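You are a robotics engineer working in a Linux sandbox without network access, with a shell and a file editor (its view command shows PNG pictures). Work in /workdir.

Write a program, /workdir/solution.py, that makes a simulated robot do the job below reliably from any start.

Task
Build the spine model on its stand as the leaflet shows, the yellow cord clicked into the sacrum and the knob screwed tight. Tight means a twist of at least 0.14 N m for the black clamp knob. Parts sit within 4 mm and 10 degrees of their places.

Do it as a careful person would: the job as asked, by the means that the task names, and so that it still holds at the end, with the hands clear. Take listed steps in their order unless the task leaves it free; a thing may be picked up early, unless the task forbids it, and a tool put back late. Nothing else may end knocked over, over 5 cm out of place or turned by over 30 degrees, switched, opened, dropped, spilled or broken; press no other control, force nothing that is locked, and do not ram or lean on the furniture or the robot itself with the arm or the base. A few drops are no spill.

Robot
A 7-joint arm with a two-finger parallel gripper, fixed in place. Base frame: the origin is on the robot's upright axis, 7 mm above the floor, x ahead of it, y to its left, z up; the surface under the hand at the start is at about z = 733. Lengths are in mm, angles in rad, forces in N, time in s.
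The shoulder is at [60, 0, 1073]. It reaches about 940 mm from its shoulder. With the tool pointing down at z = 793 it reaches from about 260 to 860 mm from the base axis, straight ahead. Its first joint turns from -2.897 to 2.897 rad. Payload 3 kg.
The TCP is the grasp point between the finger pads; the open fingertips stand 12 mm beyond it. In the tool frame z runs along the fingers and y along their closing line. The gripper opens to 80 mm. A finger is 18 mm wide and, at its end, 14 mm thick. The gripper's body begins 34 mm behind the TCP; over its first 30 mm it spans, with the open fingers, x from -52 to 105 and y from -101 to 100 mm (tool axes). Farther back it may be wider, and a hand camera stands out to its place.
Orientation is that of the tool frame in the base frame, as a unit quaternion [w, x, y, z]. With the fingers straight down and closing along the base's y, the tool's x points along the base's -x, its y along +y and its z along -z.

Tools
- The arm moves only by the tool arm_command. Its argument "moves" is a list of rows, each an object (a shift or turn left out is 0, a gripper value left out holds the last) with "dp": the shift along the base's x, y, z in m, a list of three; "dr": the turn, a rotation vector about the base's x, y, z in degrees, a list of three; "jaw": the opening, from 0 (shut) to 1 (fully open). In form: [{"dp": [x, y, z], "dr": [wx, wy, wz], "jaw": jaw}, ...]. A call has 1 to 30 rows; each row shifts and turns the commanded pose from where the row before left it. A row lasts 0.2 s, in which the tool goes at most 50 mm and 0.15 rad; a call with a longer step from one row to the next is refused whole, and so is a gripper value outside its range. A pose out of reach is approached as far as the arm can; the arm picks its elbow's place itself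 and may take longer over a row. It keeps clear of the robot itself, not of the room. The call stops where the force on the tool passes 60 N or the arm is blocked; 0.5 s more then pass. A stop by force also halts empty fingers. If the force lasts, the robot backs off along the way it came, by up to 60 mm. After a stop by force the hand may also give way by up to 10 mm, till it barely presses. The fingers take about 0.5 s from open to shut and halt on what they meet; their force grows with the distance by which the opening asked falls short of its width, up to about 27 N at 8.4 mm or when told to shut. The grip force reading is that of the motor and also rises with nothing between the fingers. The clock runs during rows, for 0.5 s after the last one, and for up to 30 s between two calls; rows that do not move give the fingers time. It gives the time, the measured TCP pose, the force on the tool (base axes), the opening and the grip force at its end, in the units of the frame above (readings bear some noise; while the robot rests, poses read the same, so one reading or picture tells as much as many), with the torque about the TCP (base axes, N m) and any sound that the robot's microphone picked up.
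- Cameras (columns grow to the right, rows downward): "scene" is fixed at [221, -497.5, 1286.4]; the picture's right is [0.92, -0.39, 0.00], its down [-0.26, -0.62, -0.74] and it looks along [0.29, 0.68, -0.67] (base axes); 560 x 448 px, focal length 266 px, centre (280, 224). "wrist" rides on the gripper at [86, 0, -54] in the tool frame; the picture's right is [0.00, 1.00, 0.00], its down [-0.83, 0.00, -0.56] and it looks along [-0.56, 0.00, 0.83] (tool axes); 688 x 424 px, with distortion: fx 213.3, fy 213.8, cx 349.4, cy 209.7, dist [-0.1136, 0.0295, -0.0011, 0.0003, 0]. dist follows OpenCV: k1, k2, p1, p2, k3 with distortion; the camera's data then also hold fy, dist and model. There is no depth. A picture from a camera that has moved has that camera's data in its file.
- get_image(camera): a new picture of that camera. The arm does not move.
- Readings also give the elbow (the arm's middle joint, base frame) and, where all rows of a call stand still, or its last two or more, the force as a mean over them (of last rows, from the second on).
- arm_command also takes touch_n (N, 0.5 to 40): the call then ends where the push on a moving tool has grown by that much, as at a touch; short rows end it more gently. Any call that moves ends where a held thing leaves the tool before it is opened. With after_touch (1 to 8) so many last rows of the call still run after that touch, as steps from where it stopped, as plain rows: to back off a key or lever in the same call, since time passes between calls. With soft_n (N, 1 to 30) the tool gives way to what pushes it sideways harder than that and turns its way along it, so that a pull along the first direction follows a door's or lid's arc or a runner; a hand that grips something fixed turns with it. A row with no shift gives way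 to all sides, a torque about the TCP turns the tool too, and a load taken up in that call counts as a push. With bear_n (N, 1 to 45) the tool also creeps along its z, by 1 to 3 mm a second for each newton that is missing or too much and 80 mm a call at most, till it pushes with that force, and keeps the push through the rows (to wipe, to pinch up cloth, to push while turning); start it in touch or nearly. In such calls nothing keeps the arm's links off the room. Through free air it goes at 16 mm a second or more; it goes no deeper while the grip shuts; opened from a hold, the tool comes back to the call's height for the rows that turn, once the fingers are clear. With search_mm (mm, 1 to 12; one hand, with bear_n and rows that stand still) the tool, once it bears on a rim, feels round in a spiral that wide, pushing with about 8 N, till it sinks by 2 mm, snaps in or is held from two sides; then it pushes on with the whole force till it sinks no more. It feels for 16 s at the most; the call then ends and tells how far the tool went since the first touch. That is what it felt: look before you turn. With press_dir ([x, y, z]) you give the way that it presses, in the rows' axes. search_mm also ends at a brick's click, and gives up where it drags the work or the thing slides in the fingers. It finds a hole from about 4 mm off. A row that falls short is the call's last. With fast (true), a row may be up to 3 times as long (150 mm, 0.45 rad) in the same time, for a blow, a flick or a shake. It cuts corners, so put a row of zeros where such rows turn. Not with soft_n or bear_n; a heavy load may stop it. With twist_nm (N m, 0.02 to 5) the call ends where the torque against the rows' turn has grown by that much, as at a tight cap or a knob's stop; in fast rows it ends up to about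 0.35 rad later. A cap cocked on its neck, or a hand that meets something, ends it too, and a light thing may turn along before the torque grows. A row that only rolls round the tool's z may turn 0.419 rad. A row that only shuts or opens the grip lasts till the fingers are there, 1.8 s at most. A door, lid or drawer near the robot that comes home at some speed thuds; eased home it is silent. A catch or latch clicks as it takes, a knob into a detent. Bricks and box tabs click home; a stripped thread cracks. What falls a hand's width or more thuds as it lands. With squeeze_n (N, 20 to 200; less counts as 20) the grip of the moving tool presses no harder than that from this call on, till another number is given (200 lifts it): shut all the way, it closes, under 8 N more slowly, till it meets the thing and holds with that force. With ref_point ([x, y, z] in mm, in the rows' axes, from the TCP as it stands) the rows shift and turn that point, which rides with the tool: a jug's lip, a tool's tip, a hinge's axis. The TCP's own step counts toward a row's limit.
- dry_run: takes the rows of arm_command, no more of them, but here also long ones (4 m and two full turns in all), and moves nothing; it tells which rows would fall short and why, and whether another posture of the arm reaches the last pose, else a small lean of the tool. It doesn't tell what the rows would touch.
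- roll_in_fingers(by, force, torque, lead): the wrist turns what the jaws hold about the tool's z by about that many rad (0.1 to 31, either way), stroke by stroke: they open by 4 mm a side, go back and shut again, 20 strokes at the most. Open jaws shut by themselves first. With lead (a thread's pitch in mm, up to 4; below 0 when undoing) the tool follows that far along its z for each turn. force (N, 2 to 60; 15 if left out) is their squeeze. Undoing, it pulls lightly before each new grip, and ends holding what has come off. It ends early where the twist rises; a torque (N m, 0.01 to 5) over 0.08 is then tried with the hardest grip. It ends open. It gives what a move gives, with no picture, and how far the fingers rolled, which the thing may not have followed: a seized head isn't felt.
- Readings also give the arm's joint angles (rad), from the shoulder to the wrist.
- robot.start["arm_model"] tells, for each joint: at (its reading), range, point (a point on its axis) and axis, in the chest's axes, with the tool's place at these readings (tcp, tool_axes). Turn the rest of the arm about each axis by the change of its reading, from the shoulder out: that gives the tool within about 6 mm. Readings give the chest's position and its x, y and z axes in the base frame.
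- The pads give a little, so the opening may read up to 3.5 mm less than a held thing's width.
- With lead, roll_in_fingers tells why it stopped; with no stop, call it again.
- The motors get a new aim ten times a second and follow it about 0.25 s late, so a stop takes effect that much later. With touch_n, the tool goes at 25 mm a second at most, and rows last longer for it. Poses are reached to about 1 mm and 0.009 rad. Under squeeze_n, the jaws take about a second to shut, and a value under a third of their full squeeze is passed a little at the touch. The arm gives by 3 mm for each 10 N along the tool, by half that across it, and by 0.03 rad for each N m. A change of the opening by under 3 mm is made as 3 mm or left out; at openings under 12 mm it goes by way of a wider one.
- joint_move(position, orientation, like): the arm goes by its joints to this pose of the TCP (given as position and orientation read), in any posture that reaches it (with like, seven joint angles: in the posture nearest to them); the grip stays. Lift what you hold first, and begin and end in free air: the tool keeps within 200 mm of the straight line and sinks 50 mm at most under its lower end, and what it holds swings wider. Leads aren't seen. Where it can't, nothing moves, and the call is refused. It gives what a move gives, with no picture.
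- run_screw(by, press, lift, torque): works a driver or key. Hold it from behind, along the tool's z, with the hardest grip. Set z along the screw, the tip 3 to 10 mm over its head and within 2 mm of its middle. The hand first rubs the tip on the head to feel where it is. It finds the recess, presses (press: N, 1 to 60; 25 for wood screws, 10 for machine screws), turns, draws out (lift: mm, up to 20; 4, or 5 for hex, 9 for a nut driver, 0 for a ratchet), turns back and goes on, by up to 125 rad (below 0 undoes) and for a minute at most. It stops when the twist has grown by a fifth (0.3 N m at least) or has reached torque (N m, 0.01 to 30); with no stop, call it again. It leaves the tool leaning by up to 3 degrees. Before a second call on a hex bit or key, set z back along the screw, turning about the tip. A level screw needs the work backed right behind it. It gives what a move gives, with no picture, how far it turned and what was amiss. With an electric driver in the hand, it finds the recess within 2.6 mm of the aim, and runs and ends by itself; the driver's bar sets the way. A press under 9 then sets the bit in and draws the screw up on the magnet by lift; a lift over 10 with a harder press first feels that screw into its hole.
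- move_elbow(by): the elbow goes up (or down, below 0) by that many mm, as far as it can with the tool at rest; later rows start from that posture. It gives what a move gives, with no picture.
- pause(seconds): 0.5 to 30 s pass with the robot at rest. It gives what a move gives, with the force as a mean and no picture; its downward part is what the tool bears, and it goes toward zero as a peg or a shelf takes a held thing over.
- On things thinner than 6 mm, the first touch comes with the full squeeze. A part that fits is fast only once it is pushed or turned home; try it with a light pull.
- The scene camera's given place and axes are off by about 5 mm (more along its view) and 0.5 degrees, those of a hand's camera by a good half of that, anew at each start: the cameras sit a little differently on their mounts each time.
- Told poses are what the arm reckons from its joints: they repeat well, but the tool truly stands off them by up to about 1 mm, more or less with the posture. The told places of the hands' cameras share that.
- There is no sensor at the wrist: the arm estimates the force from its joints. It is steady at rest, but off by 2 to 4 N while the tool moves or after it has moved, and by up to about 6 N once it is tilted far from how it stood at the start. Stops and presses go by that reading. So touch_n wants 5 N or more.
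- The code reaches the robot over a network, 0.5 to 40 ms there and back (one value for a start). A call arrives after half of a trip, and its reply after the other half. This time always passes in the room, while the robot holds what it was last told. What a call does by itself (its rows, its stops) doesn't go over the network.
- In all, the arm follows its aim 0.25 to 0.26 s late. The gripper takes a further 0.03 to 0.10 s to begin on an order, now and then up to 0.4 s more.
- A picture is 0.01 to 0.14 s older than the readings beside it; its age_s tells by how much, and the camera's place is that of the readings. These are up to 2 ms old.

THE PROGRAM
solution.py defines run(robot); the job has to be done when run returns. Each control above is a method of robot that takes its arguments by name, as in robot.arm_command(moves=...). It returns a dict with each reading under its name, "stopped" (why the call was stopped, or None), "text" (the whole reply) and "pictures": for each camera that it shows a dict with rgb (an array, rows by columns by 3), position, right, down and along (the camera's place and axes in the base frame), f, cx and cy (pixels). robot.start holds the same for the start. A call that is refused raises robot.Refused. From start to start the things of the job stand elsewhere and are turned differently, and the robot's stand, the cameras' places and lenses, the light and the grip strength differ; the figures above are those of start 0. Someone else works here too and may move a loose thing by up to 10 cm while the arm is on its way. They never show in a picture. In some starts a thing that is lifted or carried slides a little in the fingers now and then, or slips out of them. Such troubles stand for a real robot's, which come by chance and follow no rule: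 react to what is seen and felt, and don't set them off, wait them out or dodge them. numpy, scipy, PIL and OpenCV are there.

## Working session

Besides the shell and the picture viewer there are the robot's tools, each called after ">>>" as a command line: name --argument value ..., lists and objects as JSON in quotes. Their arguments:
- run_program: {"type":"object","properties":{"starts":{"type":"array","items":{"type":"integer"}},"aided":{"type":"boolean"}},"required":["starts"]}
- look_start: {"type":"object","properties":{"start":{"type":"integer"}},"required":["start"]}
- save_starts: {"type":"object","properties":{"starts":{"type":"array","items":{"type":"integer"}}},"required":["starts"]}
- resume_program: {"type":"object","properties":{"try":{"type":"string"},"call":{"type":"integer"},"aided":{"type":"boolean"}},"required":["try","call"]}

Start 0 reads:
time: 0.0
position: [517.4, -4.8, 1019.2]
orientation: [0.001, 0.003, 1.0, 0.002]
force: [0.0, 0.0, 0.0]
moment: [0.0, 0.0, 0.0]
gripper_width: 80.0
finger_force: 0.0
joint angles: [-0.003, -0.204, -0.009, 2.443, 0.002, 0.901, -0.005]
elbow: [76.9, -1.1, 1398.9]
chest position: [0.1, -0.0, 1073.1]
chest axes: [[1.0, 0.0, 0.0], [0.0, 1.0, 0.0], [0.0, 0.0, 1.0]]
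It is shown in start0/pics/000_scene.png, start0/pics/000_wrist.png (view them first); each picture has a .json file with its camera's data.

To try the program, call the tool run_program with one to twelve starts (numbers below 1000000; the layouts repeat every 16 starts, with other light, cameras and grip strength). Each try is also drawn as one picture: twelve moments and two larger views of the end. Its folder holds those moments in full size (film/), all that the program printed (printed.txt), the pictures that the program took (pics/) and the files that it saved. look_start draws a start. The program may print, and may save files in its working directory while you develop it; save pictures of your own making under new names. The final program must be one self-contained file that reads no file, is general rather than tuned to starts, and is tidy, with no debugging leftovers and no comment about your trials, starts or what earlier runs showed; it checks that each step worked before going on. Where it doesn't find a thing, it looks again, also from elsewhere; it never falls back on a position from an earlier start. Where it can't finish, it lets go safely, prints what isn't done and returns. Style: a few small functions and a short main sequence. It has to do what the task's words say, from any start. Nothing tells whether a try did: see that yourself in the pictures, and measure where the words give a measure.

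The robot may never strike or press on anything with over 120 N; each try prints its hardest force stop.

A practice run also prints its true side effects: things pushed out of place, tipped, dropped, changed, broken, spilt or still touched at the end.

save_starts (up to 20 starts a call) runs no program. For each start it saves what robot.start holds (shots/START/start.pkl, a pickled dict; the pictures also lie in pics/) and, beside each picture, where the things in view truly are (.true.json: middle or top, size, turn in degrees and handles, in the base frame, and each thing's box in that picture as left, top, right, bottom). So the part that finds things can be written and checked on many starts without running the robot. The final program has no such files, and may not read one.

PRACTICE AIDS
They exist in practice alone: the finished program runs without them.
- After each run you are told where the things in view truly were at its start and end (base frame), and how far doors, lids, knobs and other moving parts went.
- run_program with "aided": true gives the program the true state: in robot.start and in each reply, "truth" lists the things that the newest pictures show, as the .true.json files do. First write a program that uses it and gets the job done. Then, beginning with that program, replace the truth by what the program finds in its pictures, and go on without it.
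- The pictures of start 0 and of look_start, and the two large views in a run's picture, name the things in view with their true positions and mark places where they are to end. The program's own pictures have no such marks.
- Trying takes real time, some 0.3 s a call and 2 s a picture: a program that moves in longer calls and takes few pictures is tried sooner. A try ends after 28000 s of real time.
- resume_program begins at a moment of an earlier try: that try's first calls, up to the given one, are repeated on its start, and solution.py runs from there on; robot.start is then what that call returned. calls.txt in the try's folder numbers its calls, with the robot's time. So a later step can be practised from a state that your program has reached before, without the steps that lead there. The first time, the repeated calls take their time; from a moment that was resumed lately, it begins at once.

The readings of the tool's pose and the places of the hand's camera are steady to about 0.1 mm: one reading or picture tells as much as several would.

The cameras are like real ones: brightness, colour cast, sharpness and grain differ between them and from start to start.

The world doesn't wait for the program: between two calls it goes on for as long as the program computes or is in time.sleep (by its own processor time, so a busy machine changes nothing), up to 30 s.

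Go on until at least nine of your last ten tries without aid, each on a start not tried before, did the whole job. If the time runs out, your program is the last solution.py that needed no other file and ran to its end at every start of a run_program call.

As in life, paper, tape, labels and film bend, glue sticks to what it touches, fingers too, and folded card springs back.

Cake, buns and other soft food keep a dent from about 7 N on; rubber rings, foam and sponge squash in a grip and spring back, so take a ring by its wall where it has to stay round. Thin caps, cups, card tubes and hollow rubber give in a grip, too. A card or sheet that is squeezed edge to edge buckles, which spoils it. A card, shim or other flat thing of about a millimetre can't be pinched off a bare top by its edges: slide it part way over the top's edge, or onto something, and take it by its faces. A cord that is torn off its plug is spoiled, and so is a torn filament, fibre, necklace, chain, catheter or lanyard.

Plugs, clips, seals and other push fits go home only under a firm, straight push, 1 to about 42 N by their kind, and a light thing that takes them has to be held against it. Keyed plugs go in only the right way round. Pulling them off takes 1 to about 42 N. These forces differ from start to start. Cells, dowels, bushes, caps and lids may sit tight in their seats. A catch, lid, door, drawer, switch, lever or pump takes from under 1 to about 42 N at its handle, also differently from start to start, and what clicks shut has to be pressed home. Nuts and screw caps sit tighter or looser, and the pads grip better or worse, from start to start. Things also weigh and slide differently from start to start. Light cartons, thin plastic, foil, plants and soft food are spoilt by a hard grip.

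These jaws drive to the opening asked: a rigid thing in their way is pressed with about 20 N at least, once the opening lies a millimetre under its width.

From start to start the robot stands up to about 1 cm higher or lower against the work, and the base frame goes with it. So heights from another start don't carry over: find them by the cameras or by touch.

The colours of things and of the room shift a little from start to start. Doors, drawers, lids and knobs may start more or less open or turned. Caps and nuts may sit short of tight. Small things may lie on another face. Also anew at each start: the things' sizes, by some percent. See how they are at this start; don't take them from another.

```bash
cd /workdir; ls -laR . | head -50; cat start0/pics/*.json
```

```text
.:
total 16
drwxr-xr-x  4 agent agent 4096 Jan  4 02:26 .
drwxr-xr-x 22 root  root  4096 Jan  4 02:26 ..
drwxr-xr-x  2 agent agent 4096 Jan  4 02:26 pics
drwxr-xr-x  3 agent agent 4096 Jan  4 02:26 start0

./pics:
total 8
drwxr-xr-x 2 agent agent 4096 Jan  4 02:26 .
drwxr-xr-x 4 agent agent 4096 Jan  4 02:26 ..

./start0:
total 12
drwxr-xr-x 3 agent agent 4096 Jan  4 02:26 .
drwxr-xr-x 4 agent agent 4096 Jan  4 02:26 ..
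drwxr-xr-x 2 agent agent 4096 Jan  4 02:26 pics

./start0/pics:
total 720
drwxr-xr-x 2 agent agent   4096 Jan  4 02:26 .
drwxr-xr-x 3 agent agent   4096 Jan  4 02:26 ..
-rw-r--r-- 1 agent agent    196 Jan  1  1970 000_scene.json
-rw-r--r-- 1 agent agent 385164 Jan  1  1970 000_scene.png
-rw-r--r-- 1 agent agent    272 Jan  1  1970 000_wrist.json
-rw-r--r-- 1 agent agent 327772 Jan  1  1970 000_wrist.png
{"position": [221.0, -497.5, 1286.4], "right": [0.919, -0.3943, 0.0], "down": [-0.2647, -0.6169, -0.7412], "along": [0.2922, 0.6811, -0.6713], "f": 265.9, "cx": 280.0, "cy": 224.0, "age_s": 0.039}{"position": [430.8, -4.7, 1073.7], "right": [0.0081, 1.0, 0.0012], "down": [0.8252, -0.0073, 0.5649], "along": [0.5648, -0.0035, -0.8252], "f": 213.3, "cx": 349.4, "cy": 209.7, "fy": 213.8, "dist": [-0.1136, 0.0295, -0.0011, 0.0003, 0], "model": "radial", "age_s": 0.036}
```

View /workdir/start0/pics/000_scene.png

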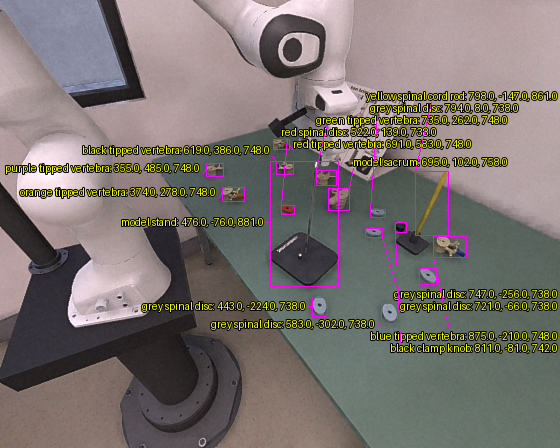

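View /workdir/start0/pics/000_wrist.png

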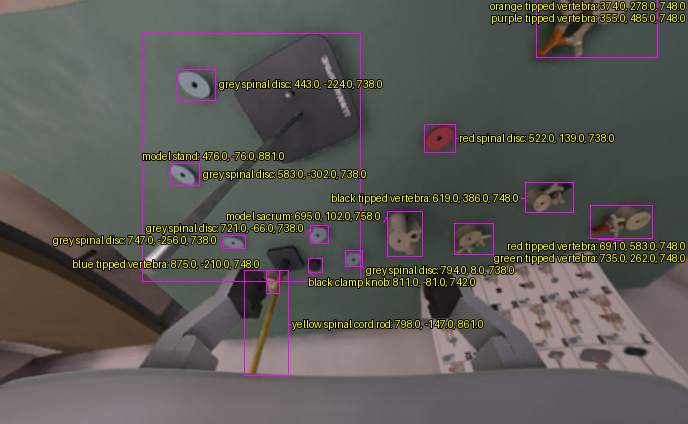

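>>> save_starts --starts '[0,1,2,3,4,5,6,7,8,9,10,11,12,13,14,15]'

```text
shots/0: start.pkl, pics/000_scene.true.json, pics/000_wrist.true.json
shots/1: start.pkl, pics/000_scene.true.json, pics/000_wrist.true.json
shots/2: start.pkl, pics/000_scene.true.json, pics/000_wrist.true.json
shots/3: start.pkl, pics/000_scene.true.json, pics/000_wrist.true.json
shots/4: start.pkl, pics/000_scene.true.json, pics/000_wrist.true.json
shots/5: start.pkl, pics/000_scene.true.json, pics/000_wrist.true.json
shots/6: start.pkl, pics/000_scene.true.json, pics/000_wrist.true.json
shots/7: start.pkl, pics/000_scene.true.json, pics/000_wrist.true.json
shots/8: start.pkl, pics/000_scene.true.json, pics/000_wrist.true.json
shots/9: start.pkl, pics/000_scene.true.json, pics/000_wrist.true.json
shots/10: start.pkl, pics/000_scene.true.json, pics/000_wrist.true.json
shots/11: start.pkl, pics/000_scene.true.json, pics/000_wrist.true.json
shots/12: start.pkl, pics/000_scene.true.json, pics/000_wrist.true.json
shots/13: start.pkl, pics/000_scene.true.json, pics/000_wrist.true.json
shots/14: start.pkl, pics/000_scene.true.json, pics/000_wrist.true.json
shots/15: start.pkl, pics/000_scene.true.json, pics/000_wrist.true.json
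```

```bash
cd /workdir; ls -R shots | head -30; cat shots/0/pics/*true.json; nproc; free -g; python -V; pip list 2>/dev/null
```

```text
shots:
0
1
10
11
12
13
14
15
2
3
4
5
6
7
8
9

shots/0:
pics
start.pkl

shots/0/pics:
000_scene.json
000_scene.png
000_scene.true.json
000_wrist.json
000_wrist.png
000_wrist.true.json

{"time_s": 0.0, "things": [{"name": "model stand", "centre": [476.0, -76.0, 881.0], "size": [152.0, 142.0, 298.0], "yaw": 113.0, "tilt": 0, "foot_top_z": [733.0, 1030.0], "box": [270, 161, 338, 286]}, {"name": "model sacrum", "centre": [695.0, 102.0, 758.0], "size": [103.0, 58.0, 51.0], "yaw": 25.0, "tilt": 0, "foot_top_z": [733.0, 783.0], "box": [328, 188, 349, 210]}, {"name": "grey spinal disc", "centre": [583.0, -302.0, 738.0], "size": [48.0, 33.0, 10.0], "yaw": 54.0, "tilt": 0, "foot_top_z": [733.0, 743.0], "box": [381, 303, 397, 323]}, {"name": "red tipped vertebra", "centre": [691.0, 583.0, 748.0], "size": [84.0, 80.0, 31.0], "yaw": -140.0, "tilt": 0, "foot_top_z": [733.0, 764.0], "box": [273, 139, 289, 149]}, {"name": "red spinal disc", "centre": [522.0, 139.0, 738.0], "size": [48.0, 33.0, 10.0], "yaw": 126.0, "tilt": 0, "foot_top_z": [733.0, 743.0], "box": [281, 205, 294, 214]}, {"name": "orange tipped vertebra", "centre": [374.0, 278.0, 748.0], "size": [81.0, 80.0, 31.0], "yaw": -131.0, "tilt": 0, "foot_top_z": [733.0, 764.0], "box": [222, 187, 244, 201]}, {"name": "grey spinal disc", "centre": [747.0, -256.0, 738.0], "size": [48.0, 33.0, 10.0], "yaw": 84.0, "tilt": 0, "foot_top_z": [733.0, 743.0], "box": [419, 268, 436, 284]}, {"name": "green tipped vertebra", "centre": [735.0, 262.0, 748.0], "size": [88.0, 79.0, 31.0], "yaw": -48.0, "tilt": 0, "foot_top_z": [733.0, 764.0], "box": [316, 170, 336, 185]}, {"name": "grey spinal disc", "centre": [443.0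, -224.0, 738.0], "size": [48.0, 33.0, 10.0], "yaw": -115.0, "tilt": 0, "foot_top_z": [733.0, 743.0], "box": [312, 297, 327, 316]}, {"name": "blue tipped vertebra", "centre": [875.0, -210.0, 748.0], "size": [79.0, 79.0, 31.0], "yaw": -152.0, "tilt": 0, "foot_top_z": [733.0, 764.0], "box": [433, 236, 466, 257]}, {"name": "grey spinal disc", "centre": [721.0, -66.0, 738.0], "size": [48.0, 33.0, 10.0], "yaw": 148.0, "tilt": 0, "foot_top_z": [733.0, 743.0], "box": [365, 228, 382, 237]}, {"name": "purple tipped vertebra", "centre": [355.0, 485.0, 748.0], "size": [73.0, 79.0, 31.0], "yaw": -48.0, "tilt": 0, "foot_top_z": [733.0, 764.0], "box": [206, 163, 223, 176]}, {"name": "grey spinal disc", "centre": [794.0, 8.0, 738.0], "size": [48.0, 33.0, 10.0], "yaw": -26.0, "tilt": 0, "foot_top_z": [733.0, 743.0], "box": [370, 209, 385, 217]}, {"name": "black tipped vertebra", "centre": [619.0, 386.0, 748.0], "size": [60.0, 78.0, 31.0], "yaw": 32.0, "tilt": 0, "foot_top_z": [733.0, 764.0], "box": [276, 161, 293, 174]}, {"name": "yellow spinal cord rod", "centre": [798.0, -147.0, 861.0], "size": [10.0, 10.0, 233.0], "yaw": 13.0, "tilt": 0, "foot_top_z": [745.0, 977.0], "box": [415, 171, 448, 235]}, {"name": "black clamp knob", "centre": [811.0, -81.0, 742.0], "size": [28.0, 28.0, 18.0], "yaw": -99.0, "tilt": 0, "foot_top_z": [733.0, 751.0], "box": [395, 222, 406, 232]}]}{"time_s": 0.0, "things": [{"name": "model stand", "centre": [476.0, -76.0, 881.0], "size": [152.0, 142.0, 298.0], "yaw": 113.0, "tilt": 0, "foot_top_z": [733.0, 1030.0], "box": [142, 33, 360, 281]}, {"name": "model sacrum", "centre": [695.0, 102.0, 758.0], "size": [103.0, 58.0, 51.0], "yaw": 25.0, "tilt": 0, "foot_top_z": [733.0, 783.0], "box": [387, 211, 422, 256]}, {"name": "grey spinal disc", "centre": [583.0, -302.0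, 738.0], "size": [48.0, 33.0, 10.0], "yaw": 54.0, "tilt": 0, "foot_top_z": [733.0, 743.0], "box": [170, 163, 199, 185]}, {"name": "red tipped vertebra", "centre": [691.0, 583.0, 748.0], "size": [84.0, 80.0, 31.0], "yaw": -140.0, "tilt": 0, "foot_top_z": [733.0, 764.0], "box": [590, 205, 652, 238]}, {"name": "red spinal disc", "centre": [522.0, 139.0, 738.0], "size": [48.0, 33.0, 10.0], "yaw": 126.0, "tilt": 0, "foot_top_z": [733.0, 743.0], "box": [424, 124, 455, 152]}, {"name": "orange tipped vertebra", "centre": [374.0, 278.0, 748.0], "size": [81.0, 80.0, 31.0], "yaw": -131.0, "tilt": 0, "foot_top_z": [733.0, 764.0], "box": [536, -52, 657, 57]}, {"name": "grey spinal disc", "centre": [747.0, -256.0, 738.0], "size": [48.0, 33.0, 10.0], "yaw": 84.0, "tilt": 0, "foot_top_z": [733.0, 743.0], "box": [223, 235, 245, 248]}, {"name": "green tipped vertebra", "centre": [735.0, 262.0, 748.0], "size": [88.0, 79.0, 31.0], "yaw": -48.0, "tilt": 0, "foot_top_z": [733.0, 764.0], "box": [454, 223, 493, 254]}, {"name": "grey spinal disc", "centre": [443.0, -224.0, 738.0], "size": [48.0, 33.0, 10.0], "yaw": -115.0, "tilt": 0, "foot_top_z": [733.0, 743.0], "box": [177, 69, 215, 100]}, {"name": "blue tipped vertebra", "centre": [875.0, -210.0, 748.0], "size": [79.0, 79.0, 31.0], "yaw": -152.0, "tilt": 0, "foot_top_z": [733.0, 764.0], "box": [266, 270, 279, 293]}, {"name": "grey spinal disc", "centre": [721.0, -66.0, 738.0], "size": [48.0, 33.0, 10.0], "yaw": 148.0, "tilt": 0, "foot_top_z": [733.0, 743.0], "box": [310, 225, 328, 243]}, {"name": "purple tipped vertebra", "centre": [355.0, 485.0, 748.0], "size": [73.0, 79.0, 31.0], "yaw": -48.0, "tilt": 0, "foot_top_z": [733.0, 764.0], "box": [798, -356, 1362, -2]}, {"name": "grey spinal disc", "centre": [794.0, 8.0, 738.0], "size": [48.0, 33.0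, 10.0], "yaw": -26.0, "tilt": 0, "foot_top_z": [733.0, 743.0], "box": [345, 250, 362, 266]}, {"name": "black tipped vertebra", "centre": [619.0, 386.0, 748.0], "size": [60.0, 78.0, 31.0], "yaw": 32.0, "tilt": 0, "foot_top_z": [733.0, 764.0], "box": [525, 182, 573, 212]}, {"name": "yellow spinal cord rod", "centre": [798.0, -147.0, 861.0], "size": [10.0, 10.0, 233.0], "yaw": 13.0, "tilt": 0, "foot_top_z": [745.0, 977.0], "box": [244, 270, 288, 375]}, {"name": "black clamp knob", "centre": [811.0, -81.0, 742.0], "size": [28.0, 28.0, 18.0], "yaw": -99.0, "tilt": 0, "foot_top_z": [733.0, 751.0], "box": [308, 258, 322, 272]}]}2
               total        used        free      shared  buff/cache   available
Mem:               3           0           3           0           0           3
Swap:              0           0           0
Python 3.13.15
```

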